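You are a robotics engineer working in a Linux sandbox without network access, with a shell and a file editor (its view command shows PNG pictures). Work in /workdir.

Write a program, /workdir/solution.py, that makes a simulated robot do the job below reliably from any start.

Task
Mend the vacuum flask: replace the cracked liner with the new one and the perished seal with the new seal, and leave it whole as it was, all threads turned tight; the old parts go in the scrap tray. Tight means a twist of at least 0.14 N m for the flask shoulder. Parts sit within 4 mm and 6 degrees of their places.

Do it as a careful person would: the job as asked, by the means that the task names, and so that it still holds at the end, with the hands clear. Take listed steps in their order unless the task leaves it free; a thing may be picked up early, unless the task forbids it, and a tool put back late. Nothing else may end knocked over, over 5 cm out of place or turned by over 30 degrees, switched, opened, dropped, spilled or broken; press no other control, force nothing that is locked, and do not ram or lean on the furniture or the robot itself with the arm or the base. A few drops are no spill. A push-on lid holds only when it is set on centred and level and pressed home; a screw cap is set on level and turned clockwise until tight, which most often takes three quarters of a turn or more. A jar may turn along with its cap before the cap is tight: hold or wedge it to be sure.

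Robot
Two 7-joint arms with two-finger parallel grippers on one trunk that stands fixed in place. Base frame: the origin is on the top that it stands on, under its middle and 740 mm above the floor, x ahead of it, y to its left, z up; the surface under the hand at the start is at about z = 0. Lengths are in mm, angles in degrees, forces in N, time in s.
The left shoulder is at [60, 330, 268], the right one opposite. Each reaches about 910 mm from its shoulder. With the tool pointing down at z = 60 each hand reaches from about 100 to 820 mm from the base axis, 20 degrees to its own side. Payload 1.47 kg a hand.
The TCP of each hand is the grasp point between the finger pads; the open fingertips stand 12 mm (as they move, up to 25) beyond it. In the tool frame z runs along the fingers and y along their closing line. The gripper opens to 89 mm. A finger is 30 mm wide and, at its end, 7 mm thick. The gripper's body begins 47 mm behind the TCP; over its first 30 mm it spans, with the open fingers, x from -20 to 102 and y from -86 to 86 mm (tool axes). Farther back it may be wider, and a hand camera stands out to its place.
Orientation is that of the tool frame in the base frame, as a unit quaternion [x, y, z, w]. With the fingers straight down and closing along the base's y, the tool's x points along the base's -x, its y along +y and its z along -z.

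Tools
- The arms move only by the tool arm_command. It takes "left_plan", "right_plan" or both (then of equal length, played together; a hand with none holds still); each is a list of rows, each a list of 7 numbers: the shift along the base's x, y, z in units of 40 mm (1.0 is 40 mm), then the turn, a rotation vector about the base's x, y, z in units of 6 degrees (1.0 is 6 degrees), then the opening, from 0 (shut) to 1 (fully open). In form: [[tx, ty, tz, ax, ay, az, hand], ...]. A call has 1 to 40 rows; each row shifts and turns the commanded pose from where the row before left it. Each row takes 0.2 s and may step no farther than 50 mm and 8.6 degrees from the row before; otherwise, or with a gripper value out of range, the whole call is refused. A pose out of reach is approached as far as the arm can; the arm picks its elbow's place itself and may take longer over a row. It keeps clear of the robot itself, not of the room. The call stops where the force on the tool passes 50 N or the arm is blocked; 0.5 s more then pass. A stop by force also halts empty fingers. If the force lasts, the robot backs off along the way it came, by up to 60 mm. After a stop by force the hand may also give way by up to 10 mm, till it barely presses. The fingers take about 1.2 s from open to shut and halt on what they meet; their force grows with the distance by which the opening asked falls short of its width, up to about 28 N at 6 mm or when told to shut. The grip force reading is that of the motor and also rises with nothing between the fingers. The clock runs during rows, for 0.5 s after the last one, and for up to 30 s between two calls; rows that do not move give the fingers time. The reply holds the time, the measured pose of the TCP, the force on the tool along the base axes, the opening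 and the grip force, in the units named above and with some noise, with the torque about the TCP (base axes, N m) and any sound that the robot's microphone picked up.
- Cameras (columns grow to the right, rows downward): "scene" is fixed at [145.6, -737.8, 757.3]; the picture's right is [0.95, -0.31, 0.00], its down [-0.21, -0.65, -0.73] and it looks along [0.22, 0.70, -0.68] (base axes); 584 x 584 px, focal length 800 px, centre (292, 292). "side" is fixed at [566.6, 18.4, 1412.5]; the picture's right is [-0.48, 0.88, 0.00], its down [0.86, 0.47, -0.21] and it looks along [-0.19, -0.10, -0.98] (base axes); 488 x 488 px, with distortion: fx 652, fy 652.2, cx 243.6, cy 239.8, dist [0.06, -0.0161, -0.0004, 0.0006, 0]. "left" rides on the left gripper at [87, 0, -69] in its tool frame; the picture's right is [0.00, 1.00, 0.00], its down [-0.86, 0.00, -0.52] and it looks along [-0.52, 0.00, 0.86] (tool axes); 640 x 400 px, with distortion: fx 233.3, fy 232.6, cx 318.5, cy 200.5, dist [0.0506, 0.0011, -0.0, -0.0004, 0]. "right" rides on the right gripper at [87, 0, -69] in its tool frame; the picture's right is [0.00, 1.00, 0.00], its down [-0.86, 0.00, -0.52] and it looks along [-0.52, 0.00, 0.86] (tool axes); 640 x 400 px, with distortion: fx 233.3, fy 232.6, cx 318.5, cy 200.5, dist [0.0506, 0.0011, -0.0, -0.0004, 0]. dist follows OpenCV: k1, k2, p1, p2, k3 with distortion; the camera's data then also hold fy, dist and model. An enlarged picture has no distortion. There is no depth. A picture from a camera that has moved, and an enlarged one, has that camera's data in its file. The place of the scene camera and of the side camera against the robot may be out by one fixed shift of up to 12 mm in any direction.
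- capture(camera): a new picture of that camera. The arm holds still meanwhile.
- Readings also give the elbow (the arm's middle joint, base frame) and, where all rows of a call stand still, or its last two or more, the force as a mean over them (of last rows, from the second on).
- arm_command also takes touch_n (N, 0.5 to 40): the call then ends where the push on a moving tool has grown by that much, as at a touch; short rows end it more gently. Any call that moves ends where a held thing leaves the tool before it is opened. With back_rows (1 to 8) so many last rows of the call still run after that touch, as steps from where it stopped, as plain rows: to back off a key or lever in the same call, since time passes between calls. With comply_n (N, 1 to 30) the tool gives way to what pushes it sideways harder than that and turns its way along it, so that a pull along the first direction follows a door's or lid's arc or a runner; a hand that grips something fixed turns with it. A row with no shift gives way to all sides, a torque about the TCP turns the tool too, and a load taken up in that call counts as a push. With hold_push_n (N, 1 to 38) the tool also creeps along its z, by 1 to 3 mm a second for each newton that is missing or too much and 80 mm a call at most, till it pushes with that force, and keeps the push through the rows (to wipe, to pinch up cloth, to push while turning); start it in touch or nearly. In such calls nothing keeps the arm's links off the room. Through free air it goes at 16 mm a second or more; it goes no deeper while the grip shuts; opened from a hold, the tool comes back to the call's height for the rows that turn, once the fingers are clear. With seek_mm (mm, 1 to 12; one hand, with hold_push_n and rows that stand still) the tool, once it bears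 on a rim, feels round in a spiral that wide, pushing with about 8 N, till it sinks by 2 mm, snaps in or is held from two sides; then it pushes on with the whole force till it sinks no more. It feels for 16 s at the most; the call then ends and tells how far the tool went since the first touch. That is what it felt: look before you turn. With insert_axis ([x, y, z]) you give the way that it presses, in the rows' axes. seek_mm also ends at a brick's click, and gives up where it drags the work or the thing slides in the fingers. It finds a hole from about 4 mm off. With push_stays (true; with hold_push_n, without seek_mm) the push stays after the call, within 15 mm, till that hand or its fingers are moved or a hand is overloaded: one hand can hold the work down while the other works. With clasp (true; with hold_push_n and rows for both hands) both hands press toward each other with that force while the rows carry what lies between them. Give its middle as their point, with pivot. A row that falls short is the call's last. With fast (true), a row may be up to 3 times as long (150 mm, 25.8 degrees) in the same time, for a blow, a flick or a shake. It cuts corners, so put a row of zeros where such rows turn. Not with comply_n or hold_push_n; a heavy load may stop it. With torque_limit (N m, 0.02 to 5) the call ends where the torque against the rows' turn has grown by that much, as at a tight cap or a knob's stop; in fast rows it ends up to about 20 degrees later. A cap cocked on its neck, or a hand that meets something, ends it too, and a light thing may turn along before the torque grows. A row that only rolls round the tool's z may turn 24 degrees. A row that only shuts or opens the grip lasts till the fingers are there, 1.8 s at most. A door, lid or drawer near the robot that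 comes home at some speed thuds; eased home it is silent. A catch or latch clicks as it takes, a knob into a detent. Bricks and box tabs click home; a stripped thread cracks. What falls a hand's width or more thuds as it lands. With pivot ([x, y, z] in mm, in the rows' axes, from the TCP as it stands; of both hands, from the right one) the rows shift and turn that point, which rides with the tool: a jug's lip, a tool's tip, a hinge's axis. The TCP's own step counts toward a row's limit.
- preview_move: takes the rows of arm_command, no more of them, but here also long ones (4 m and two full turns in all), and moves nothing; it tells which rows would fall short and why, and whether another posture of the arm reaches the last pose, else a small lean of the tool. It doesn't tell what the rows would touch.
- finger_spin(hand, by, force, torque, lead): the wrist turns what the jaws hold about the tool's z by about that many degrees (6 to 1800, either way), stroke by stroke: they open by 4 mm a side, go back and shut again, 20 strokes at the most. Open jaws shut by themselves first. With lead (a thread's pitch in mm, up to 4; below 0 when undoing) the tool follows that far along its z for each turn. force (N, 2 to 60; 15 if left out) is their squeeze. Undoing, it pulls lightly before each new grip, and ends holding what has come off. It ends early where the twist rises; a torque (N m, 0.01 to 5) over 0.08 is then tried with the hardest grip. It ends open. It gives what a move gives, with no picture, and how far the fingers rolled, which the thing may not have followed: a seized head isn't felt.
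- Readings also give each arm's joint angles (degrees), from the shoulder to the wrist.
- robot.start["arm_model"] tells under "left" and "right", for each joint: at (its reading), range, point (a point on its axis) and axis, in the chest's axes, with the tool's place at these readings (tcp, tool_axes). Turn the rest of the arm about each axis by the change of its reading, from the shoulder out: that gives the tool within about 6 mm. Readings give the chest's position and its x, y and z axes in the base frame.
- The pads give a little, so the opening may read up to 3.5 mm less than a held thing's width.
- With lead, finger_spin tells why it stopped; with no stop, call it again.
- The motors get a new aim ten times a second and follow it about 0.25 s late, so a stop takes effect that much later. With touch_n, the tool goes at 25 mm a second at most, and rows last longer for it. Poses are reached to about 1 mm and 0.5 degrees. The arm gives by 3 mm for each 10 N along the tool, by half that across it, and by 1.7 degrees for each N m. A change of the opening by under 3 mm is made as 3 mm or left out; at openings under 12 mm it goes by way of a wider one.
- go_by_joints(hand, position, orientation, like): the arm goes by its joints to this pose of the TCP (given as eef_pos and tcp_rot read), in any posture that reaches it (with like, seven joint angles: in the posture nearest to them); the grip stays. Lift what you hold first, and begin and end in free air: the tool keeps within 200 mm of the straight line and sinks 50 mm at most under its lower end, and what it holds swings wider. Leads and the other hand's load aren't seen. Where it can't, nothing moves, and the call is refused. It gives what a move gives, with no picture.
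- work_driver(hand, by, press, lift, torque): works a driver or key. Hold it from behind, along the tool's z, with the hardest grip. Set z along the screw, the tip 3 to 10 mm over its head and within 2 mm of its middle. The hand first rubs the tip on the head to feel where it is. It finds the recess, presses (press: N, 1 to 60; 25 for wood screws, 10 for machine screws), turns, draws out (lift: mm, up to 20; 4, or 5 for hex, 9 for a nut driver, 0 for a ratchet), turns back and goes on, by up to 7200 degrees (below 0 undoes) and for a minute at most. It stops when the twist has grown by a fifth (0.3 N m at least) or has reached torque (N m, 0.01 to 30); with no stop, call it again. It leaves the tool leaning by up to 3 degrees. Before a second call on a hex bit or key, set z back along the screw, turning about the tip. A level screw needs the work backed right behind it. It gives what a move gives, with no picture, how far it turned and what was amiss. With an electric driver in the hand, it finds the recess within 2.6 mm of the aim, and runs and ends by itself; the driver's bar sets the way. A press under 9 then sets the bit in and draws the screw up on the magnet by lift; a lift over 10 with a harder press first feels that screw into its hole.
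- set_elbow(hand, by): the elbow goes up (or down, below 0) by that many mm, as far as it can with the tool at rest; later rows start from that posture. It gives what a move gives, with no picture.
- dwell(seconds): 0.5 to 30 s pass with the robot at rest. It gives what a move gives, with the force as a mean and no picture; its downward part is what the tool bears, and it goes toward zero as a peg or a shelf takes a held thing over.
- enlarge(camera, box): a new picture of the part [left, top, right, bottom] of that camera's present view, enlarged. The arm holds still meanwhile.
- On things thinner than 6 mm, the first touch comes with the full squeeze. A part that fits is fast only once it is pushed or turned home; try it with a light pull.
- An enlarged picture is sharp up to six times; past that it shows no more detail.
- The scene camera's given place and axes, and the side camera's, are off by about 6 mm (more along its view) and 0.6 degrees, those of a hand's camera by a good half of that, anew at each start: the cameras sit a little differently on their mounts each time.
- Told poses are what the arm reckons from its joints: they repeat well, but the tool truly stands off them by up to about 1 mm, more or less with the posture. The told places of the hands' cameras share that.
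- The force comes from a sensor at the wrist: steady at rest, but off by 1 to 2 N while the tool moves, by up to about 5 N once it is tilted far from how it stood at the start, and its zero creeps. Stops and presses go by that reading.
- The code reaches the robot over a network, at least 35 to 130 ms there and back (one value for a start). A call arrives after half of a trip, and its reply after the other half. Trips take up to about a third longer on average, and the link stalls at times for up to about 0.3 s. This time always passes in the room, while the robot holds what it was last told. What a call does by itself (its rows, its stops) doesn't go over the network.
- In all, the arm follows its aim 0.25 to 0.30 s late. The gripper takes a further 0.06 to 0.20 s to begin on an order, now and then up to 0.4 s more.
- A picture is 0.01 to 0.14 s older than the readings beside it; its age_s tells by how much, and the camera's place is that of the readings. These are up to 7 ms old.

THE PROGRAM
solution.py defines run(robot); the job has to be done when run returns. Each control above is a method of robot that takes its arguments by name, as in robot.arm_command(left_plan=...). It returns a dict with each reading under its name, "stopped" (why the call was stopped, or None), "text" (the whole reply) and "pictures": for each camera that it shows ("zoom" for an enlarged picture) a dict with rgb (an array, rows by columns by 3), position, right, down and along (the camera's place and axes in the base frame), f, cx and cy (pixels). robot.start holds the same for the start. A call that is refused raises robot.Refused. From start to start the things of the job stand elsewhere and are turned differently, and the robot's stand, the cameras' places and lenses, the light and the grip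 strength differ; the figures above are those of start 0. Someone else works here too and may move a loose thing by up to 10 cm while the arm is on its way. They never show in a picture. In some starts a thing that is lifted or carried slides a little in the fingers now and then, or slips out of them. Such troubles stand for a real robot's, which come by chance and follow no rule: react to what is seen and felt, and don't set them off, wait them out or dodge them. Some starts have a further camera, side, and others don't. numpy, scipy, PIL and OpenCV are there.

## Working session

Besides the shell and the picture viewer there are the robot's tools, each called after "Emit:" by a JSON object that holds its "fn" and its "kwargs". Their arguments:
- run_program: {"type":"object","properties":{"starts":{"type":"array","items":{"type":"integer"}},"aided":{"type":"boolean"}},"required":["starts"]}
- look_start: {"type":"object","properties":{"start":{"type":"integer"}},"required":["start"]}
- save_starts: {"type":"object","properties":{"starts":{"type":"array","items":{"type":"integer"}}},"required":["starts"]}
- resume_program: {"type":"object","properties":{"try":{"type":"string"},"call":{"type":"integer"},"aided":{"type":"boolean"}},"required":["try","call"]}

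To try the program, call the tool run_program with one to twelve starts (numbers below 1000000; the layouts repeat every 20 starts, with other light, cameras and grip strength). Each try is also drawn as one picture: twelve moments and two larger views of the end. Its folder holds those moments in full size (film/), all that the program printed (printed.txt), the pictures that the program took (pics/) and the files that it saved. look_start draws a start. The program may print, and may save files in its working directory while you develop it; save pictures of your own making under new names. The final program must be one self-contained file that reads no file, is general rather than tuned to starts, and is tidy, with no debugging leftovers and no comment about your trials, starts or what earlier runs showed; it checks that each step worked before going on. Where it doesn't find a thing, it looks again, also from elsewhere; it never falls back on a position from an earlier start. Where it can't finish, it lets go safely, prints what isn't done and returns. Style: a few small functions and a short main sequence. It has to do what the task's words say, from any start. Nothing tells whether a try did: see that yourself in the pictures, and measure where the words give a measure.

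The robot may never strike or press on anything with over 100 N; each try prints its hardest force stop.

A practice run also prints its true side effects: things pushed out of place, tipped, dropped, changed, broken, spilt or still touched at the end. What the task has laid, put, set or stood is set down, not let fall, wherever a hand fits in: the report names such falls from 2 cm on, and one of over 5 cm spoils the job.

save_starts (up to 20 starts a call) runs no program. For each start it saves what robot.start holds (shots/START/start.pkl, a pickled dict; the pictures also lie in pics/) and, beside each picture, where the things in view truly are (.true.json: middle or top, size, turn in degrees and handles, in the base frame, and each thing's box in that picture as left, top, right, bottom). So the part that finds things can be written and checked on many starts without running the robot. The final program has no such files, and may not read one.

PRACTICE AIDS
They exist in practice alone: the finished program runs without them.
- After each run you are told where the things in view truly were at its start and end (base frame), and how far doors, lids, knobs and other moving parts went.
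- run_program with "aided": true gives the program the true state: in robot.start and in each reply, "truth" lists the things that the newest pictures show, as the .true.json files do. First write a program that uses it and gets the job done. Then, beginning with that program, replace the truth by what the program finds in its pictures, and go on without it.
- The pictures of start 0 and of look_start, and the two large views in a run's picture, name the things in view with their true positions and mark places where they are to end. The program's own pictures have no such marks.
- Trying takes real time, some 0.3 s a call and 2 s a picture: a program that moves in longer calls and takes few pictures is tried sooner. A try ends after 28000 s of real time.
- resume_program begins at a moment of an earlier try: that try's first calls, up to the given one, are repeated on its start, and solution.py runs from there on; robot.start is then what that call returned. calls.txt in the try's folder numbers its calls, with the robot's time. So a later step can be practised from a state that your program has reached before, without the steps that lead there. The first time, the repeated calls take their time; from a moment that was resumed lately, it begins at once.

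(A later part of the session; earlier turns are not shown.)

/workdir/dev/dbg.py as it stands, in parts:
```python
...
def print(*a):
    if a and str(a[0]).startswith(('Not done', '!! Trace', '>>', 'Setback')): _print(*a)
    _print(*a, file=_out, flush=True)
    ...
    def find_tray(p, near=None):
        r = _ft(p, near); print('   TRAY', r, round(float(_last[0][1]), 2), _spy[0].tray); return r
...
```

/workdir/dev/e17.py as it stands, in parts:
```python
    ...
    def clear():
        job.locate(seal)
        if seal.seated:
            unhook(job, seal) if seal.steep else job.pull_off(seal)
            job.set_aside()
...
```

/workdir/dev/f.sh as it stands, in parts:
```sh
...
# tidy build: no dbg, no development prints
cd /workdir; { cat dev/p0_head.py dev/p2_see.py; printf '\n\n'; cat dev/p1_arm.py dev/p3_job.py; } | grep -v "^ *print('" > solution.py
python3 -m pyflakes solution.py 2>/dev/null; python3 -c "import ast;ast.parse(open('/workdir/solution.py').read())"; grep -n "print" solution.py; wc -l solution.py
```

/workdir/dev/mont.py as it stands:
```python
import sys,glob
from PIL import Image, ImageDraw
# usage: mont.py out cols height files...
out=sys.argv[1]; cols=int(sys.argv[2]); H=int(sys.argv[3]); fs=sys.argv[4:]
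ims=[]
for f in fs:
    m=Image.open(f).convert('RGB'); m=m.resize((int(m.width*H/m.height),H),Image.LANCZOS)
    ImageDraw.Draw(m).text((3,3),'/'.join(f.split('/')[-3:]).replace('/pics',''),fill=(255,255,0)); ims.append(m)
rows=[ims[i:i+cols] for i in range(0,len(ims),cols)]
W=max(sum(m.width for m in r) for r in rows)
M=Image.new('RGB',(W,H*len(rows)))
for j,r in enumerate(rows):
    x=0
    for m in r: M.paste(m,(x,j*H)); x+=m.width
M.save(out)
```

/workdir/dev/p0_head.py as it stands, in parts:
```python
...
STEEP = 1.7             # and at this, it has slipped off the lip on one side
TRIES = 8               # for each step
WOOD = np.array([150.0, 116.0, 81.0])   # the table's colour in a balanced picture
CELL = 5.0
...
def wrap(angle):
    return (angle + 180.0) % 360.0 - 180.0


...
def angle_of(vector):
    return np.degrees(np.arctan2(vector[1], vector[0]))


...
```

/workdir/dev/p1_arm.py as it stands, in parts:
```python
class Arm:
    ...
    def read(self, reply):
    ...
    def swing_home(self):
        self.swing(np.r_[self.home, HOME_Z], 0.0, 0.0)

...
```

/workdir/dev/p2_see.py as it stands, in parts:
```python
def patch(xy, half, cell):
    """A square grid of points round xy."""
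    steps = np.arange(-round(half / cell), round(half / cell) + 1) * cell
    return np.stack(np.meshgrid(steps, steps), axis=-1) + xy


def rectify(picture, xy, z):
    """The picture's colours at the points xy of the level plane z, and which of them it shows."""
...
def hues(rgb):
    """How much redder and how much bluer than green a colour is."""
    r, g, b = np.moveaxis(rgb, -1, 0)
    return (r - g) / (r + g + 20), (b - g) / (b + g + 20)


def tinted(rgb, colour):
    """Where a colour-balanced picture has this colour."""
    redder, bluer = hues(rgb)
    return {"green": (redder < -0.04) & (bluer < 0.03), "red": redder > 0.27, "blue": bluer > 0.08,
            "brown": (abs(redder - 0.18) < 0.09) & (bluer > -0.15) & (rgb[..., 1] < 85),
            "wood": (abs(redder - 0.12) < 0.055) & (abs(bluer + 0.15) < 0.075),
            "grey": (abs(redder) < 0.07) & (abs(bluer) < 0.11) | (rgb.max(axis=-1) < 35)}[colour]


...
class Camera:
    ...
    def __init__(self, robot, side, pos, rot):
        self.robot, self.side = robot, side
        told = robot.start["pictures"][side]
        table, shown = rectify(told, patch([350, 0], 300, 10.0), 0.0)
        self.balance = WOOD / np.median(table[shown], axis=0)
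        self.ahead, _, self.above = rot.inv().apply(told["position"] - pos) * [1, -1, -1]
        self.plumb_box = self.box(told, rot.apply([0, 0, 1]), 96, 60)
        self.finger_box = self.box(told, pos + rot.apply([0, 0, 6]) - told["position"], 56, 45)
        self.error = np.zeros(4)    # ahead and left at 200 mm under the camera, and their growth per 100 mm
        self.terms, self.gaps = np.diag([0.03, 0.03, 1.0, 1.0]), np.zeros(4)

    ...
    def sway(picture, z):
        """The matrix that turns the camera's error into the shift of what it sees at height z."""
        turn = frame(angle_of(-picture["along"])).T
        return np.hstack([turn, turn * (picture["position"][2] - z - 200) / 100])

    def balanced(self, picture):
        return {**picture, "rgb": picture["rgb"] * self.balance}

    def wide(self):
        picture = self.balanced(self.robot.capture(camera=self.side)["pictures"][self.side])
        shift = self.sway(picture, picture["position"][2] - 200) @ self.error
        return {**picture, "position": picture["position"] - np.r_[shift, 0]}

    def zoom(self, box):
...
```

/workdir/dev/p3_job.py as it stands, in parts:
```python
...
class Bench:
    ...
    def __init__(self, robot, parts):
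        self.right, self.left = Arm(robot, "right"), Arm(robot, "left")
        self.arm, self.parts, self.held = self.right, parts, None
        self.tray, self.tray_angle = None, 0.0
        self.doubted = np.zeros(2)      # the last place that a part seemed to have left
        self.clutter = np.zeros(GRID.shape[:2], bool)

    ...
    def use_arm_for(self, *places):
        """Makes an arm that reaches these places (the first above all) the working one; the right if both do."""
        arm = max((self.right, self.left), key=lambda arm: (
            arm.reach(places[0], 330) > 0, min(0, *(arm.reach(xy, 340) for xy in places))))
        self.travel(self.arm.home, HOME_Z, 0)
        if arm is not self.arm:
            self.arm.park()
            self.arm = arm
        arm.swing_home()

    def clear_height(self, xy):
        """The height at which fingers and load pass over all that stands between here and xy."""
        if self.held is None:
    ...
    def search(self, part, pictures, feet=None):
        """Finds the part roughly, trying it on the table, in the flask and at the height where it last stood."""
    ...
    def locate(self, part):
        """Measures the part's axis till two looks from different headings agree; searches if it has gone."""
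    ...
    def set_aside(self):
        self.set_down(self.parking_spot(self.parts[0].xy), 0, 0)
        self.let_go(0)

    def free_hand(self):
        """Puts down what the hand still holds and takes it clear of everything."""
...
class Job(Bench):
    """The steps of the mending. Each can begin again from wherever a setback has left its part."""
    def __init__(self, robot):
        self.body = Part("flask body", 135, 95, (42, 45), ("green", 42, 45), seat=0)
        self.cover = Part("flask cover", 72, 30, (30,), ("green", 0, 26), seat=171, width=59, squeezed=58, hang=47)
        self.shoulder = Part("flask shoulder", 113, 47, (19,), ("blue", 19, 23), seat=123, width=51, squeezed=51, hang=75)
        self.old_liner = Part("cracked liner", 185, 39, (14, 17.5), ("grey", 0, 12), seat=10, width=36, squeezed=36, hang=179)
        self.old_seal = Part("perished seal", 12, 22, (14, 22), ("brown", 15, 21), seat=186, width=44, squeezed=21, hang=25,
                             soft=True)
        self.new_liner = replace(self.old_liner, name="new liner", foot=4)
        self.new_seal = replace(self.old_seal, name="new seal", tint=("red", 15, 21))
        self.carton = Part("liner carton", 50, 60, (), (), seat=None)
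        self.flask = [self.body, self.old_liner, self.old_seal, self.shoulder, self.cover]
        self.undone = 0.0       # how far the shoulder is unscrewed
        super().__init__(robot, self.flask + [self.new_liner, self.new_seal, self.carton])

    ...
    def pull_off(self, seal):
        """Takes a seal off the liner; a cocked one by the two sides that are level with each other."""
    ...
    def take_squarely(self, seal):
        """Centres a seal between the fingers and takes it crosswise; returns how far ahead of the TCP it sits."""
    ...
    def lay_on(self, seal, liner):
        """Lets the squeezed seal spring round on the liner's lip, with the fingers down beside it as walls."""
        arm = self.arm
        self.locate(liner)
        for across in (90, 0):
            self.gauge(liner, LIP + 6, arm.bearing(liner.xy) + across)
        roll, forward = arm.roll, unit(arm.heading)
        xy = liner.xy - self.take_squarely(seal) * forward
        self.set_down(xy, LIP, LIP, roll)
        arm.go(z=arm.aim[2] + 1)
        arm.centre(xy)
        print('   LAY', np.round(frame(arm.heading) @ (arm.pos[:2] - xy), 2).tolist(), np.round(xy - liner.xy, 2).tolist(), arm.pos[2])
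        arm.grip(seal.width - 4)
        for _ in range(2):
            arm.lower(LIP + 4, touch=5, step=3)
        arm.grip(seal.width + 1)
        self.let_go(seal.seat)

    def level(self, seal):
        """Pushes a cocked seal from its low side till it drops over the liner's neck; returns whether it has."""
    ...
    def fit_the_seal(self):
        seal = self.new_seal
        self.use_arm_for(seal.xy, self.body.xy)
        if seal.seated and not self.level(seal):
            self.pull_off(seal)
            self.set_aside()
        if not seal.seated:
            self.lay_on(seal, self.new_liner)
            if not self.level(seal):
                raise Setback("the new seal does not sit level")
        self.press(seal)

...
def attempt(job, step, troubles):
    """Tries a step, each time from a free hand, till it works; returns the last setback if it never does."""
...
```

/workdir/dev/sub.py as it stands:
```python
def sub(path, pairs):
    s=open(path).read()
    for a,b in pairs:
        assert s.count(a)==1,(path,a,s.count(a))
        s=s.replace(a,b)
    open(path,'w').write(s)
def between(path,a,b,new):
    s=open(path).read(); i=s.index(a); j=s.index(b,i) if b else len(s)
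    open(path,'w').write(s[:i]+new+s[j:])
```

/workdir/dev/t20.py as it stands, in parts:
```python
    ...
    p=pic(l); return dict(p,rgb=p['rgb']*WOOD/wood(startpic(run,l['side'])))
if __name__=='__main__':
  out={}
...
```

View /tmp/m.png

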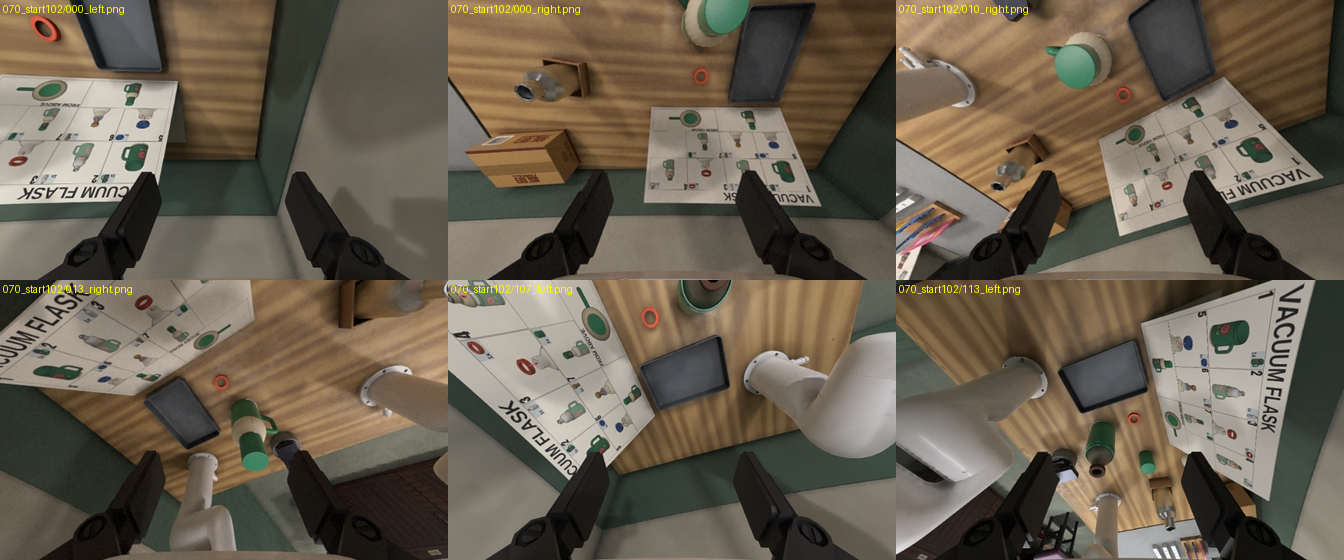

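```bash
cd /workdir && cat > dev/t25.py <<'EOF'
import glob,json,sys,numpy as np
from PIL import Image
exec(open('dev/p0_head.py').read()+open('dev/p2_see.py').read())
np.set_printoptions(precision=2,suppress=True,linewidth=170)
def load(f):
    j=json.load(open(f[:-4]+'.json')); p={k:(np.array(v) if isinstance(v,list) else v) for k,v in j.items()}
    p['rgb']=np.array(Image.open(f).convert('RGB')); return p
def old(p):
    t,s=rectify(p,patch([350,0],300,10.),0.); return np.median(t[s],axis=0)
def new(p):
    t,s=rectify(p,patch([350,0],400,10.),0.); redder,bluer=hues(t)
    w=s&(abs(redder-.12)<.09)&(bluer<-.08)&(redder-bluer>.17)
    return np.median(t[w],axis=0),w.sum(),s.sum()
if __name__=='__main__':
    seen={}
    for d in sorted(glob.glob('runs/0[5-7]*_start*')):
        if len(glob.glob(d+'/pics/*_right.png'))>6: seen[int(d.split('start')[1])]=d
    print(len(seen))
    H=[]
    for n,d in sorted(seen.items()):
        for side in ('left','right'):
            try: p=load(f'{d}/pics/000_{side}.png')
            except Exception as e: continue
            later=[new(load(f))[0] for f in sorted(glob.glob(f'{d}/pics/*_{side}.png'))[1:5]]
            o=old(p); m,k,s=new(p); ref=np.median(later,axis=0) if later else m
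            h=lambda c:np.array(hues(c))
            H.append(np.r_[h(ref),ref[1],h(m)-h(ref),m[1]/ref[1],h(o)-h(ref),o[1]/ref[1],k])
            if np.abs(h(o)-h(ref)).max()>.015 or np.abs(h(m)-h(ref)).max()>.015 or k<100: print(n,side,H[-1],s)
    H=np.array(H); print(H.min(0),H.max(0),sep='\n')
EOF
python3 dev/t25.py
```

```text
84
0 left [   0.12   -0.18  127.94    0.      0.      1.     -0.01    0.04    1.   2431.  ] 4268
1 left [   0.08   -0.14   88.33    0.      0.      1.     -0.01    0.03    1.04 2631.  ] 4588
1 right [   0.09   -0.13   99.89    0.     -0.01    1.03   -0.01    0.02    1.03 2704.  ] 4291
2 left [   0.13   -0.17   99.22    0.01   -0.02    0.95   -0.01    0.      1.09 1645.  ] 4086
2 right [   0.11   -0.16  105.76    0.01   -0.02    0.89   -0.01   -0.      0.97 2471.  ] 4836
3 left [   0.08   -0.17  108.      0.      0.      1.     -0.02    0.04    1.01 2237.  ] 4270
3 right [   0.09   -0.15  121.65    0.01   -0.02    0.99   -0.02    0.01    0.98 2613.  ] 4481
4 left [   0.12   -0.18  124.35    0.     -0.03    1.01   -0.02    0.      1.09 1966.  ] 4043
4 right [   0.11   -0.19  129.61    0.01   -0.01    0.88   -0.02    0.01    0.95 2395.  ] 4184
5 left [   0.09   -0.16  129.45    0.      0.      1.     -0.01    0.03    1.1  2334.  ] 4672
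7 left [   0.11   -0.16  123.06    0.      0.      1.     -0.02    0.03    1.05 2622.  ] 4304
7 right [   0.09   -0.16  108.68    0.     -0.01    0.97   -0.02    0.01    1.01 2723.  ] 4606
8 left [   0.11   -0.19  113.88    0.      0.      1.     -0.02    0.02    1.05 2768.  ] 4565
8 right [   0.09   -0.16  113.71    0.01   -0.02    0.91   -0.01   -0.      0.94 2480.  ] 4279
9 right [   0.09   -0.16  116.33    0.     -0.      0.97   -0.02    0.01    0.98 2572.  ] 4202
11 left [   0.09   -0.17  108.38    0.      0.      1.     -0.      0.02    1.   3047.  ] 4768
11 right [   0.1    -0.15  104.31    0.01   -0.02    0.93   -0.01   -0.      0.93 2456.  ] 4170
12 left [   0.09   -0.15  104.18    0.      0.      1.     -0.02    0.04    1.   2584.  ] 4374
12 right [   0.13   -0.16   99.6    -0.     -0.      1.04   -0.02    0.02    1.04 2966.  ] 4545
13 left [   0.11   -0.16  101.27    0.01   -0.02    1.02   -0.01   -0.01    1.01 2783.  ] 4469
14 left [   0.1    -0.16  103.23    0.     -0.02    1.01   -0.02    0.03    1.04 2015.  ] 4230
14 right [   0.09   -0.15  108.92    0.     -0.02    1.03   -0.02    0.01    1.05 2620.  ] 4508
15 left [   0.1    -0.17  112.5     0.      0.      1.     -0.02    0.02    1.03 2924.  ] 4635
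15 right [   0.11   -0.16   93.2     0.01   -0.02    0.97   -0.     -0.      0.98 2705.  ] 4291
16 left [   0.11   -0.17  120.36    0.     -0.01    1.05   -0.01    0.03    1.03 2309.  ] 4009
16 right [   0.13   -0.18  124.66    0.01   -0.02    0.9    -0.01   -0.      0.9  2895.  ] 4419
17 left [   0.1    -0.15  110.99    0.      0.      1.     -0.03    0.04    1.12 2008.  ] 4502
17 right [   0.1    -0.14  120.67    0.     -0.      0.93   -0.02    0.02    1.01 2231.  ] 4338
18 left [   0.08   -0.15  126.07   -0.     -0.02    1.01   -0.04    0.02    1.03 2348.  ] 4315
18 right [   0.08   -0.16  116.05    0.01   -0.02    1.05   -0.01   -0.      1.06 2795.  ] 4576
19 left [   0.1    -0.17  108.01    0.     -0.01    0.98   -0.02    0.02    1.07 2077.  ] 4380
20 left [   0.09   -0.17   96.85    0.      0.      1.     -0.02    0.05    1.05 2384.  ] 4362
20 right [   0.11   -0.17  101.46    0.     -0.01    1.01   -0.02    0.01    1.01 2134.  ] 4074
22 left [   0.12   -0.16  107.75    0.01   -0.02    0.96   -0.02    0.01    1.06 2325.  ] 4862
23 left [   0.09   -0.16   89.06    0.      0.      1.     -0.01    0.02    1.01 2527.  ] 4750
23 right [   0.07   -0.15  115.53    0.     -0.01    1.09   -0.02    0.01    1.12 2155.  ] 4592
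24 left [   0.11   -0.16  110.36    0.01   -0.02    0.93   -0.01    0.01    1.01 1426.  ] 3649
24 right [   0.1    -0.16  119.72    0.01   -0.01    0.9    -0.02    0.01    0.96 2363.  ] 4197
25 left [   0.12   -0.16  107.69    0.01   -0.01    1.05   -0.      0.02    1.16 2243.  ] 4458
25 right [   0.11   -0.17  106.06    0.      0.      1.11   -0.      0.02    1.17 2284.  ] 4351
26 left [   0.12   -0.17  106.05    0.01   -0.02    0.97   -0.     -0.01    1.04 1129.  ] 2563
26 right [   0.11   -0.17  102.35    0.     -0.02    1.04   -0.01   -0.01    1.07 3359.  ] 4788
27 left [   0.07   -0.15  119.35    0.      0.      1.     -0.03    0.03    1.08 2449.  ] 4467
27 right [   0.1    -0.16  116.89    0.     -0.01    0.97   -0.02    0.01    1.   2710.  ] 4498
28 left [   0.08   -0.16   96.61    0.     -0.01    0.97   -0.02    0.01    1.03 2787.  ] 4715
28 right [   0.11   -0.17  102.39    0.     -0.01    1.07   -0.02   -0.      1.11 2596.  ] 4326
29 left [   0.1    -0.18  126.94    0.     -0.02    1.     -0.01   -0.01    1.02 2979.  ] 4675
29 right [   0.1    -0.18  133.04    0.01   -0.      0.98   -0.03    0.01    1.06 2028.  ] 3587
32 left [   0.13   -0.18  130.34    0.     -0.01    0.97   -0.01    0.02    0.97 2902.  ] 4406
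32 right [   0.12   -0.18  130.07    0.     -0.02    0.88   -0.01    0.      0.88 3133.  ] 4647
33 left [   0.08   -0.14  127.5     0.01   -0.02    1.07   -0.      0.01    1.07 2188.  ] 3809
34 left [   0.11   -0.15  109.48    0.01   -0.03    0.92   -0.02    0.01    0.95 2087.  ] 4217
34 right [   0.1    -0.16  107.57    0.     -0.01    0.98   -0.03    0.02    1.03 2669.  ] 4620
36 left [   0.1    -0.15   97.77    0.01   -0.01    1.03   -0.01    0.02    1.01 2668.  ] 4422
36 right [   0.11   -0.14  105.81    0.01   -0.01    0.99   -0.02    0.01    0.97 2741.  ] 4417
38 left [   0.11   -0.14  134.84    0.     -0.01    1.01   -0.03    0.02    1.02 2554.  ] 4378
38 right [   0.1    -0.15  104.74    0.     -0.01    0.99   -0.02    0.01    0.99 2627.  ] 4447
39 left [   0.1    -0.14  113.18    0.     -0.02    0.96   -0.01    0.02    1.02 2171.  ] 4545
39 right [   0.09   -0.15  109.81    0.     -0.01    0.97   -0.01    0.02    1.   2432.  ] 4547
40 left [   0.11   -0.17  111.97    0.      0.      1.     -0.01    0.02    1.03 2624.  ] 4787
40 right [   0.09   -0.15  127.38    0.     -0.02    1.07   -0.02   -0.      1.09 2803.  ] 4853
41 left [   0.12   -0.18   99.53    0.01   -0.02    1.14    0.      0.01    1.16 2680.  ] 4006
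42 left [   0.08   -0.13  102.09    0.01   -0.02    1.03   -0.01    0.01    1.17 1554.  ] 4264
42 right [   0.1    -0.14   98.8     0.01   -0.02    0.89   -0.01    0.      0.97 2439.  ] 4840
43 left [   0.09   -0.16   98.54    0.      0.      1.     -0.02    0.04    1.03 2404.  ] 4373
43 right [   0.1    -0.16   99.9     0.     -0.01    1.06   -0.03    0.02    1.05 2144.  ] 4071
44 left [   0.08   -0.13  101.26    0.     -0.01    0.97   -0.02    0.02    1.04 1751.  ] 4153
44 right [   0.08   -0.13  108.64   -0.      0.      1.03   -0.02    0.02    1.1  2259.  ] 4850
45 left [  0.05  -0.15  52.74   0.01  -0.03   0.61  -0.06   0.06   1.88 100.  ] 4732
46 left [   0.07   -0.15  128.89    0.01   -0.02    0.96   -0.01   -0.01    1.01 2394.  ] 4462
47 left [   0.11   -0.18  132.88    0.      0.      1.     -0.02    0.03    1.03 2712.  ] 4384
47 right [   0.11   -0.18  138.27    0.01   -0.01    0.97   -0.01    0.02    0.98 2568.  ] 4319
48 left [   0.09   -0.15  111.89    0.     -0.01    1.     -0.02    0.01    1.05 2857.  ] 4689
48 right [   0.12   -0.16  124.05    0.     -0.01    0.96   -0.02    0.      1.   2414.  ] 4250
49 left [   0.07   -0.14  156.46    0.     -0.02    0.95   -0.     -0.01    0.97 2977.  ] 4992
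50 left [   0.13   -0.18  121.8     0.     -0.03    1.02    0.     -0.03    1.02 2428.  ] 3903
51 left [   0.09   -0.18  126.2     0.      0.      1.     -0.      0.04    1.   2640.  ] 4255
52 left [   0.1    -0.15  115.28    0.     -0.02    1.02   -0.02    0.02    1.02 2685.  ] 4314
54 left [   0.09   -0.16  125.13    0.01   -0.01    0.97   -0.01    0.02    1.01 2202.  ] 4270
54 right [   0.08   -0.15  124.09    0.     -0.01    0.99   -0.02    0.01    1.   2397.  ] 4419
55 left [   0.1    -0.16  105.69    0.01   -0.02    0.94   -0.01    0.      0.97 2705.  ] 4377
56 left [   0.12   -0.17  121.93    0.     -0.01    1.01   -0.02    0.01    1.   2607.  ] 4369
56 right [   0.11   -0.17  130.22    0.01   -0.02    0.99   -0.01   -0.      1.   2985.  ] 4485
57 left [   0.11   -0.16  124.07    0.01   -0.02    0.91   -0.03    0.04    1.03 1772.  ] 4102
57 right [   0.12   -0.16  121.31    0.01   -0.01    0.9    -0.02    0.01    0.96 2198.  ] 4251
58 left [   0.11   -0.15   99.68    0.     -0.01    0.98   -0.02    0.02    1.   2391.  ] 4313
58 right [   0.09   -0.14  114.22    0.01   -0.01    0.93   -0.02    0.01    0.94 2693.  ] 4511
59 left [   0.11   -0.16   91.5     0.     -0.02    0.97   -0.01    0.      1.06 2021.  ] 4326
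59 right [   0.07   -0.15  111.75    0.     -0.      1.05   -0.02    0.02    1.1  2159.  ] 4470
60 left [   0.11   -0.17   91.08    0.      0.      1.     -0.02    0.03    1.04 2796.  ] 4749
60 right [   0.11   -0.15   91.72    0.     -0.01    1.04   -0.02    0.01    1.02 2499.  ] 4415
62 left [   0.1    -0.17  122.9     0.01   -0.02    0.99   -0.03    0.01    1.1  2296.  ] 4937
62 right [   0.09   -0.18  122.92    0.01   -0.      0.95   -0.02    0.      1.05 2004.  ] 4157
66 right [   0.12   -0.17  124.06    0.     -0.02    0.92   -0.01   -0.01    0.94 3425.  ] 4843
67 left [   0.13   -0.18  105.22    0.      0.      1.     -0.01    0.04    1.04 2588.  ] 4243
67 right [   0.1    -0.17  122.07    0.01   -0.01    0.94   -0.02    0.01    0.98 2733.  ] 4628
68 left [   0.09   -0.16  133.85    0.     -0.01    1.04   -0.02    0.      1.09 2733.  ] 4621
69 left [   0.08   -0.13  123.68   -0.     -0.01    1.04   -0.02    0.      1.06 2621.  ] 4804
70 left [   0.11   -0.15  137.96    0.01   -0.02    0.95    0.01   -0.01    0.95 1327.  ] 2558
71 left [   0.1    -0.19  106.47    0.      0.      1.     -0.01    0.04    0.98 2589.  ] 4197
71 right [   0.12   -0.18  115.95    0.     -0.02    0.93   -0.01   -0.01    0.91 3116.  ] 4660
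72 left [   0.06   -0.14  119.22    0.01   -0.02    1.02   -0.01    0.02    1.05 2090.  ] 4316
72 right [   0.07   -0.15  115.32    0.     -0.01    1.05   -0.02    0.01    1.1  2399.  ] 4566
73 left [   0.12   -0.16  107.08    0.01   -0.02    0.95    0.     -0.      0.94 2571.  ] 4025
74 left [   0.11   -0.16  101.69    0.     -0.02    0.98   -0.02    0.02    1.05 1772.  ] 3672
74 right [   0.11   -0.17   99.86    0.     -0.      0.95   -0.02    0.02    0.99 2644.  ] 4565
75 left [   0.09   -0.15  113.39    0.01   -0.02    1.07   -0.01    0.01    1.12 2501.  ] 4300
76 left [   0.12   -0.15   99.18    0.01   -0.01    0.95   -0.02    0.02    0.92 2578.  ] 4326
76 right [   0.1    -0.13  117.18    0.01   -0.02    0.99   -0.02    0.01    0.98 2671.  ] 4381
77 left [   0.1    -0.14  108.68    0.     -0.01    0.98   -0.02    0.01    1.09 2306.  ] 4710
77 right [   0.09   -0.15  105.6     0.     -0.01    0.94   -0.03    0.02    1.03 2119.  ] 4310
78 left [   0.11   -0.16  113.29    0.01   -0.01    1.03   -0.01    0.02    1.06 2276.  ] 4281
79 left [   0.08   -0.13  104.12   -0.     -0.01    1.07   -0.02    0.03    1.18 1913.  ] 4470
79 right [   0.1    -0.13  106.94    0.     -0.02    0.96   -0.01    0.01    1.   2214.  ] 4359
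100 left [   0.1    -0.16   82.37    0.      0.      1.     -0.01    0.04    1.01 2454.  ] 4302
100 right [   0.09   -0.15   93.78    0.     -0.      1.     -0.01    0.02    1.   2768.  ] 4792
101 left [   0.12   -0.17  129.62   -0.     -0.02    1.03   -0.01    0.01    1.04 3099.  ] 4529
103 left [   0.14   -0.21  113.61    0.      0.      1.     -0.01    0.04    1.   2600.  ] 4343
103 right [   0.12   -0.17  105.92    0.     -0.02    1.03   -0.01    0.      1.04 2931.  ] 4750
104 left [   0.09   -0.15  113.46    0.01   -0.02    0.93   -0.01    0.01    1.   1194.  ] 3295
105 left [   0.09   -0.15   91.87    0.01   -0.02    0.96   -0.01    0.01    1.05 2417.  ] 4718
106 left [   0.09   -0.17   98.36    0.01   -0.02    1.     -0.     -0.02    1.06 1271.  ] 2705
106 right [   0.11   -0.17  121.47    0.01   -0.02    0.95   -0.01   -0.01    0.97 3458.  ] 4838
107 left [   0.09   -0.17   98.77    0.      0.      1.     -0.02    0.03    1.06 2651.  ] 4453
107 right [   0.1    -0.16  125.3     0.     -0.01    1.     -0.02    0.01    1.04 2689.  ] 4446
108 left [   0.08   -0.14  125.98    0.     -0.01    1.06   -0.03    0.01    1.15 2348.  ] 4374
108 right [   0.07   -0.15  148.85    0.     -0.01    0.95   -0.02    0.01    1.   2375.  ] 4352
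110 left [   0.09   -0.14  114.75    0.01   -0.02    0.9    -0.01   -0.01    0.92 2562.  ] 4287
111 left [   0.09   -0.15   86.5     0.      0.      1.     -0.      0.02    1.01 3059.  ] 4841
111 right [   0.07   -0.14  126.22    0.     -0.01    0.96   -0.02    0.01    1.   2046.  ] 4165
[  0.05  -0.21  52.74  -0.    -0.03   0.61  -0.06  -0.03   0.88 100.  ]
[   0.16   -0.13  156.46    0.01    0.      1.14    0.01    0.06    1.88 3471.  ]
```

```bash
cd /workdir && P=runs/070_start111/pics; python3 dev/mont.py /tmp/m.png 3 280 $P/140_zoom.png $P/177_right.png $P/179_right.png
```

```text
(no output)
```

View /tmp/m.png

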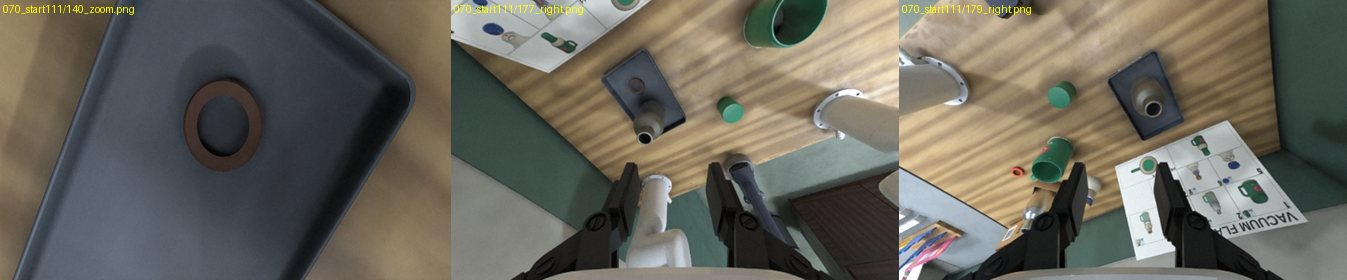

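```bash
cd /workdir && cat > dev/t26.py <<'EOF'
exec(open('dev/t25.py').read().split("if __name__")[0])
d='runs/070_start102/pics/'
p=load(d+'000_left.png'); print(old(p),hues(old(p)),new(p))
ps=[load(d+f) for f in ('107_left.png','113_left.png')]
print([new(q) for q in ps])
_peak=peak; best=[]
def peak(s,g):
    r=_peak(s,g); best.append(r[1]); return r
for bal in (WOOD/old(p),WOOD/new(ps[0])[0]):
    qs=[{**q,'rgb':q['rgb']*bal} for q in ps]; best.clear()
    try: print(find_tray(qs,np.array([283,250.])))
    except Setback as e: print(e)
    print(max(best))
    for q in qs:
        t=rectify(q,patch([283,250],50,5.),20.)[0].reshape(-1,3); print(np.percentile(np.c_[np.array(hues(t)).T,t[:,1]],[10,50,90],axis=0).T.ravel())
EOF
python3 dev/t26.py; grep -h "TRAY" runs/06[679]*/log.txt | sed -E 's/.*\) ([0-9.]+) .*/\1/' | sort -n | awk '{a[NR]=$1} END{print a[1],a[2],a[3],a[5],a[10],a[int(NR/2)],a[NR],NR}'
```

```text
[167.8  159.01 148.6 ] (np.float32(0.025338074), np.float32(-0.031793915)) (array([119.95,  96.2 ,  69.62], dtype=float32), np.int64(600), np.int64(2649))
[(array([133.97, 107.59,  77.86], dtype=float32), np.int64(978), np.int64(3242)), (array([135.19, 109.22,  79.81], dtype=float32), np.int64(2691), np.int64(6448))]
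the scrap tray was not found
0.14842270295669777
[ 0.07  0.07  0.08 -0.1  -0.1  -0.1  54.35 58.89 62.12]
[ 0.08  0.08  0.08 -0.11 -0.11 -0.1  58.66 64.27 67.78]
(array([290., 255.]), 0)
0.8360939420226994
[-0.    0.    0.01  0.    0.01  0.01 80.33 87.04 91.81]
[  0.     0.01   0.01  -0.     0.     0.01  86.69  94.99 100.17]
0.57 0.59 0.59 0.6 0.61 0.79 0.86 180
```

```bash
cd /workdir && cat > dev/t27.py <<'EOF'
exec(open('dev/t25.py').read().split("if __name__")[0])
R=[]
for d in sorted(glob.glob('runs/06[679]_start*')+glob.glob('runs/070_start*')):
    for side in ('left','right'):
        fs=sorted(glob.glob(f'{d}/pics/*_{side}.png'))
        if len(fs)<3: continue
        W=[]
        for f in fs[:7]:
            t,s=rectify(load(f),patch([350,0],400,10.),0.); redder,bluer=hues(t)
            W.append(t[s&(abs(redder-.12)<.09)&(bluer<-.08)&(redder-bluer>.17)])
        R.append(np.median(np.vstack(W),axis=0)*WOOD/old(load(fs[0])))
R=np.array(R); print(len(R),np.median(R,axis=0),np.percentile(np.array(hues(R)),[5,50,95],axis=1))
EOF
python3 dev/t27.py
```

```text
85 [151.77 114.31  77.42] [[ 0.12 -0.19]
 [ 0.13 -0.17]
 [ 0.15 -0.16]]
```

```bash
cd /workdir && cat > /tmp/ed.py <<'EOF'
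import sys; sys.path.insert(0,'dev')
from sub import *
sub('dev/p0_head.py', [('WOOD = np.array([150.0, 116.0, 81.0])', 'WOOD = np.array([152.0, 114.0, 77.5])')])
sub('dev/p2_see.py', [
('''        table, shown = rectify(told, patch([350, 0], 300, 10.0), 0.0)
        self.balance = WOOD / np.median(table[shown], axis=0)
''', '''        self.wood = [WOOD]          # samples of the table as this camera sees it
'''),
('''        return {**picture, "rgb": picture["rgb"] * self.balance}
''', '''        return {**picture, "rgb": picture["rgb"] * WOOD / np.median(self.wood, axis=0)}
'''),
('''        picture = self.balanced(self.robot.capture(camera=self.side)["pictures"][self.side])
        shift = self.sway(picture, picture["position"][2] - 200) @ self.error
        return {**picture, "position": picture["position"] - np.r_[shift, 0]}
''', '''        picture = self.robot.capture(camera=self.side)["pictures"][self.side]
        rgb, shown = rectify(picture, patch([350, 0], 400, 10.0), 0.0)
        self.wood = np.vstack([self.wood, rgb[shown & tinted(rgb, "tan")]])
        shift = self.sway(picture, picture["position"][2] - 200) @ self.error
        return self.balanced({**picture, "position": picture["position"] - np.r_[shift, 0]})
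'''),
('''    """Where a colour-balanced picture has this colour."""
''', '''    """Where a colour-balanced picture has this colour. Tan is wood under any colour cast."""
'''),
('''            "grey":''', '''            "tan": (abs(redder - 0.12) < 0.09) & (bluer < -0.08) & (redder - bluer > 0.17),
            "grey":'''),
])
sub('dev/p3_job.py', [
('''            self.arm = arm
        arm.swing_home()
''', '''            self.arm = arm
        arm.swing_home()
        if len(arm.camera.wood) < 1000:
            arm.camera.wide()
'''),
])
EOF
python3 /tmp/ed.py; cat > dev/t28.py <<'EOF'
import re,glob,sys,numpy as np
for f in sorted(sum([glob.glob(f'runs/{r}_*/log.txt') for r in sys.argv[1:]],[])):
    L=open(f).read().split('\n'); out=[]; h=None
    for i,l in enumerate(L):
        m=re.search(r' ([lr]) .* h=(-?\d+)',l)
        if m: h=int(m[2]); side=m[1]
        if l.startswith('   LAY'):
            g=[re.search(r'GAUGE \w+ \w+ \S+ (\S+)',x)[1] for x in L[max(0,i-130):i] if 'GAUGE' in x][-3:]
            for x in L[i:]:
                if 'CANT' in x:
                    c,a=map(float,x.split()[1:]); out.append(f"{side}{h} {c:.1f}@{((a-h+180)%360-180):.0f}" if c>.7 else 'ok'); break
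            if out and out[-1]!='ok': out[-1]+=' '+l.split('LAY')[1].split(']')[0]+'] '+','.join(g)
    print(f[5:-8],' | '.join(out))
EOF
python3 dev/t28.py 066 067 069
```

```text
066_start40 ok
066_start41 ok
066_start42 ok
066_start43 r40 1.5@-19  [0.05, -0.03] -0.89,0.16,-0.56
066_start44 ok
066_start45 r50 1.4@-9  [0.07, -0.22] -0.87,-0.98,-0.57
066_start46 r70 1.4@-3  [0.27, 0.13] 0.28,-0.94,-0.17
066_start47 ok
066_start48 ok
066_start49 ok
066_start50 ok
066_start51 r20 1.1@1  [0.21, 0.88] 1.11,0.73,-0.25
067_start52 r40 1.2@-22  [0.29, -0.49] -0.75,-0.28,0.43
067_start53 ok
067_start54 ok
067_start55 ok
067_start56 r50 1.1@3  [0.31, -0.14] 1.6,0.08,-0.29
067_start57 r60 1.2@-2  [-0.32, -0.06] -1.24,-0.64,0.03
067_start58 ok
067_start59 
067_start60 r30 1.2@14  [0.34, 0.06] -0.2,0.49,-0.52
067_start62 ok
067_start66 r70 1.5@-9  [0.23, -0.25] 0.11,0.14,0.48 | ok
067_start67 ok
069_start68 r50 0.8@64  [0.13, 0.31] 1.27,0.99,-0.47
069_start69 r50 1.3@-26  [0.19, -0.34] 0.91,-1.06,-0.36
069_start70 ok
069_start71 ok
069_start72 ok
069_start73 ok
069_start74 r30 3.1@0  [-0.02, 0.21] 0.13,0.49,0.45 | r30 2.8@-1  [0.32, -0.0] -0.11,0.78,0.1 | r30 1.1@60  [0.08, -0.21] -0.24,0.9,0.2
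069_start75 ok
069_start76 ok
069_start77 ok
069_start78 ok
069_start79 r40 1.0@-63  [0.64, -0.42] 0.27,-1.42,0.16
```

```bash
cd /workdir && cat dev/e17.py; for r in 061 062 063; do for d in runs/${r}_*; do grep -h ">>" $d/log.txt | cut -c1-130 | sed "s/^/${d:5} /"; done; done | head -90; python3 dev/t28.py 058
```

```text
OFF = [0.0]
def snap(job, label, scene=False):
    arm = job.arm; robot = arm.robot
    robot.enlarge(camera=arm.side, box=arm.camera.finger_box if label.startswith('G') else [246, 225, 390, 345]); robot.log[-1]['tag'] = label
    t = robot.T.get('new seal'); print('## ', label, robot.n, np.round(arm.pos, 1).tolist(), round(arm.heading), st(arm), t['centre'], t['tilt'])
    if scene:
        side_peek(robot, [*job.body.xy, 197], 40); robot.log[-1]['tag'] = label + 's'
def take_squarely(self, seal):
    arm = self.arm
    self.get_at(seal)
    self.gauge(seal, seal.foot + seal.hang); h0 = arm.heading
    snap(self, 'A0')
    self.straddle(seal, seal.foot + seal.hang, line=arm.heading + 90)
    snap(self, 'A1')
    arm.grip(0)
    snap(self, 'A2')
    ahead = (seal.xy - arm.pos[:2]) @ unit(arm.heading)
    print('## turn', round(wrap(arm.heading - h0)), 'ahead', round(ahead, 2))
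    self.grasp(seal)
    snap(self, 'A3')
    return ahead
def lay_on(self, seal, liner):
    arm = self.arm
    self.locate(liner); hs = []
    for across in (90, 0):
        self.gauge(liner, LIP + 6, arm.bearing(liner.xy) + across); hs.append(arm.heading)
    print('## liner turn', round(wrap(hs[1] - hs[0])), np.round(liner.xy, 2).tolist())
    arm.grip(60); arm.go(z=220); snap(self, 'L0')
    roll, forward = arm.roll, unit(arm.heading)
    xy = liner.xy - (take_squarely(self, seal) - OFF[0]) * forward
    self.set_down(xy, LIP, LIP, roll)
    arm.go(z=arm.aim[2] + 1)
    arm.centre(xy)
    print('## res', np.round(frame(arm.heading) @ (arm.pos[:2] - xy), 2).tolist())
    snap(self, 'B0', True)
    arm.grip(seal.width - 4)
    snap(self, 'B1', True)
    for _ in range(2):
        arm.lower(LIP + 4, touch=5, step=3)
    snap(self, 'B2')
    arm.grip(seal.width + 1)
    snap(self, 'B3', True)
    self.let_go(seal.seat)
def unhook(self, seal):
    arm = self.arm
    self.straddle(seal, LIP + 10, line=angle_of(seal.cant))
    axis = seal.xy - 1.6 * seal.cant
    snap(self, 'U0', True)
    arm.grip(42); arm.grip(42)
    snap(self, 'U1', True)
    arm.lift(13, step=3)
    snap(self, 'U2', True)
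    arm.go(axis, step=2)
    snap(self, 'U3', True)
    arm.grip(0); arm.grip(0)
    snap(self, 'U4', True)
    ok = self.holds(seal); print('## unhook', ok)
    if not ok:
        arm.grip(64); raise Setback('unhook')
    self.grasp(seal)
def run(robot):
    job, troubles = Job(robot), (Setback, robot.Refused)
    for step in [job.find_the_parts, job.take_the_cover_off, job.unscrew_the_shoulder, job.scrap_the_seal, job.scrap_the_liner, job.fit_the_liner]:
        print('STEP', step.__name__)
        if attempt(job, step, troubles): return print('Not done', step.__name__)
    seal = job.new_seal; rng = np.random.default_rng()
    def place():
        job.use_arm_for(seal.xy, job.body.xy); lay_on(job, seal, job.new_liner)
    def clear():
        job.locate(seal)
        if seal.seated:
            unhook(job, seal) if seal.steep else job.pull_off(seal)
            job.set_aside()
    for off in (0, 0, 0, 0, 2.5, -2.5, 2.5):
        OFF[0] = off; print('STEP trial', off)
        if attempt(job, place, troubles): return print('Not done place')
        print('## RESULT', off, tr(robot, job.arm, seal.name))
        if attempt(job, clear, troubles): return print('Not done clear')
    job.free_hand()
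062_start3 >> start h -93 body -90.0 sh -90.0 [324.0, -131.0, 166.0] M 0.0 F 0.13 [ 324.4 -129.7  197.7]
062_start3 >> pushed h -93 body -89.0 sh -89.0 [326.0, -130.0, 166.0] M 0.01 F 26.43 [ 326.3 -127.9  194. ]
062_start3 >> first h -84 body -86.0 sh -81.0 [329.0, -129.0, 166.0] M -0.25 F 32.7 [ 328.6 -127.   194.1]
062_start3 >> first h -75 body -86.0 sh -72.0 [329.0, -129.0, 166.0] M -0.2 F 32.3 [ 328.7 -126.8  194.2]
062_start3 >> first h -66 body -85.0 sh -63.0 [329.0, -128.0, 166.0] M -0.12 F 32.5 [ 328.6 -126.6  194.2]
062_start3 >> first h -57 body -85.0 sh -54.0 [329.0, -128.0, 166.0] M -0.08 F 32.0 [ 328.6 -126.5  194.4]
062_start3 >> turn 101 False h 8 body -85.0 sh 11.0 [329.0, -128.0, 167.0] M -0.05 F 16.3 [ 327.3 -128.   194.9]
062_start3 >> turn 166 False h 73 body -84.0 sh 76.0 [329.0, -127.0, 168.0] M 0.0 F 16.6 [ 328.3 -128.1  195.6]
062_start3 >> turn 231 False h 138 body -82.0 sh 141.0 [327.0, -126.0, 169.0] M -0.05 F 15.9 [ 327.9 -126.8  196.5]
062_start3 >> turn 260 False h 167 body -81.0 sh 171.0 [327.0, -126.0, 169.0] M 0.01 F 18.3 [ 328.3 -125.9  196.8]
062_start3 >> regrip h -93 body -81.0 sh 171.0 [324.0, -129.0, 168.0] M -0.01 F 0.24 [ 323.9 -129.   199.8]
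062_start3 >> turn 325 False h -28 body -77.0 sh -125.0 [327.0, -128.0, 169.0] M -0.04 F 15.9 [ 327.4 -128.2  200.2]
062_start3 >> turn 390 False h 37 body -77.0 sh -60.0 [327.0, -128.0, 169.0] M -0.05 F 15.1 [ 327.1 -127.8  200.7]
062_start3 >> turn 455 False h 102 body -77.0 sh 5.0 [327.0, -128.0, 170.0] M -0.02 F 17.0 [ 326.7 -127.5  201.1]
062_start3 >> turn 520 False h 167 body -77.0 sh 70.0 [327.0, -128.0, 170.0] M -0.03 F 16.5 [ 326.6 -127.8  201.6]
062_start3 >> regrip h -93 body -77.0 sh 70.0 [324.0, -130.0, 171.0] M -0.01 F 0.17 [ 324.6 -129.1  202.5]
062_start3 >> turn 585 False h -28 body -74.0 sh 135.0 [327.0, -129.0, 171.0] M -0.04 F 17.0 [ 326.4 -127.9  202.6]
062_start3 >> turn 650 False h 37 body -74.0 sh -160.0 [327.0, -128.0, 171.0] M -0.04 F 15.4 [ 326.6 -128.2  203.2]
062_start3 >> turn 715 False h 102 body -73.0 sh -95.0 [327.0, -128.0, 172.0] M -0.02 F 14.8 [ 327.1 -128.3  203.5]
062_start3 >> turn 752 True h 139 body -72.0 sh -58.0 [327.0, -127.0, 172.0] M -0.01 F 1.0 [ 327.1 -127.4  203.7]
063_start3 >> start h -93 body -90.0 sh -90.0 [324.0, -131.0, 166.0] M 0.0 F 0.13 [ 324.4 -129.7  197.7]
063_start3 >> first h -57 body -83.0 sh -54.0 [329.0, -128.0, 166.0] M -0.06 F 32.1 [ 328.6 -126.4  194.2]
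063_start3 >> turn 260 False h 167 body -75.0 sh 171.0 [323.0, -127.0, 169.0] M -0.02 F 7.1 [ 325.2 -126.9  196.6]
063_start3 >> regrip h -93 body -75.0 sh 171.0 [323.0, -129.0, 168.0] M 0.0 F 0.24 [ 323.6 -129.4  199.6]
063_start3 >> turn 520 False h 167 body -72.0 sh 71.0 [325.0, -129.0, 170.0] M -0.05 F 5.6 [ 324.6 -128.8  202. ]
063_start3 >> regrip h -93 body -72.0 sh 71.0 [324.0, -129.0, 170.0] M 0.0 F 0.23 [ 324.7 -129.5  202.4]
063_start3 >> turn 780 False h 167 body -71.0 sh -29.0 [325.0, -130.0, 172.0] M -0.02 F 5.7 [ 324.6 -129.1  204.2]
063_start3 >> regrip h -93 body -71.0 sh -29.0 [324.0, -130.0, 172.0] M -0.01 F 0.18 [ 324.5 -129.9  204.5]
063_start3 >> back False h -93 body -71.0 sh -29.0 [325.0, -129.0, 172.0] M 0.0 F 5.9 [ 325.  -129.5  204.5]
063_start3 >> back False h -93 body -71.0 sh 71.0 [325.0, -129.0, 170.0] M 0.01 F 5.5 [ 324.8 -129.3  202.2]
063_start3 >> back False h -93 body -72.0 sh 171.0 [325.0, -129.0, 168.0] M 0.0 F 5.5 [ 324.8 -129.2  199.5]
063_start3 >> tight h 167 body -72.0 sh 171.0 [325.0, -130.0, 168.0] M -0.01 F 0.07 [ 324.  -129.1  199.2]
063_start3 >> turned h 77 body -86.0 sh 111.0 [325.0, -130.0, 168.0] M -0.02 F -1.3 [ 324.6 -129.9  199.1]
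058_start20 
058_start22 r70 2.8@-2  [0.02, 0.27] -1.28,-0.61,0.41
058_start23 ok
058_start24 ok
058_start25 ok
058_start27 
058_start29 ok
058_start32 ok
058_start33 ok
058_start34 ok
058_start38 r40 1.5@-13  [0.41, -0.48] -0.13,0.95,-0.18 | ok
058_start39 ok
```

```bash
cd /workdir && cat > /tmp/ed.py <<'EOF'
import sys; sys.path.insert(0,'dev')
from sub import *
sub('dev/p0_head.py', [('TRIES = 8 ', 'SPRING = 0.7            # how far ahead a squeezed seal ends up as it springs round\nTRIES = 8 ')])
sub('dev/p3_job.py', [
('        xy = liner.xy - self.take_squarely(seal) * forward\n', '        xy = liner.xy - self.miss - (self.take_squarely(seal) + SPRING) * forward\n'),
('''        if seal.seated and not self.level(seal):
''', '''        if seal.seated and not self.level(seal):
            self.miss = self.miss + seal.cant / 3
'''),
('''        super().__init__(robot, self.flask''', '''        self.miss = np.zeros(2)     # how far beside the liner's axis the seal has come down so far
        super().__init__(robot, self.flask'''),
('self.undone = 0.0       # how far', 'self.undone = 0.0           # how far'),
])
EOF
python3 /tmp/ed.py; cat > dev/e22.py <<'EOF'


def run(robot):
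    global SPRING
    job, troubles = Job(robot), (Setback, robot.Refused)
    for step in [job.find_the_parts, job.take_the_cover_off, job.unscrew_the_shoulder, job.scrap_the_seal, job.scrap_the_liner, job.fit_the_liner]:
        print('STEP', step.__name__)
        if attempt(job, step, troubles): return print('Not done', step.__name__)
    seal = job.new_seal; out = []
    def place():
        job.use_arm_for(seal.xy, job.body.xy); job.lay_on(seal, job.new_liner)
        h = job.arm.heading; job.locate(seal); c = np.hypot(*seal.cant)
        out.append(f"{SPRING}:" + (f"{c:.1f}@{wrap(angle_of(seal.cant) - h):.0f}" if c > .7 else 'ok' if seal.seated else 'off'))
    def clear():
        job.locate(seal)
        if seal.seated:
            job.pull_off(seal); job.set_aside()
    for SPRING in (0.7, 1.3, 0.7, 1.3, 0.7, 1.3):
        print('STEP trial', SPRING)
        if attempt(job, place, troubles) or attempt(job, clear, troubles): break
    print('>>', job.arm.side, *out)
    job.free_hand()
EOF
cat dev/x.sh; dev/x.sh dev/e22.py
```

```text
#!/bin/bash
cd /workdir; cat dev/p0_head.py dev/p2_see.py dev/p1_arm.py dev/p3_job.py dev/elib.py $1 dev/dbg.py > solution.py
```

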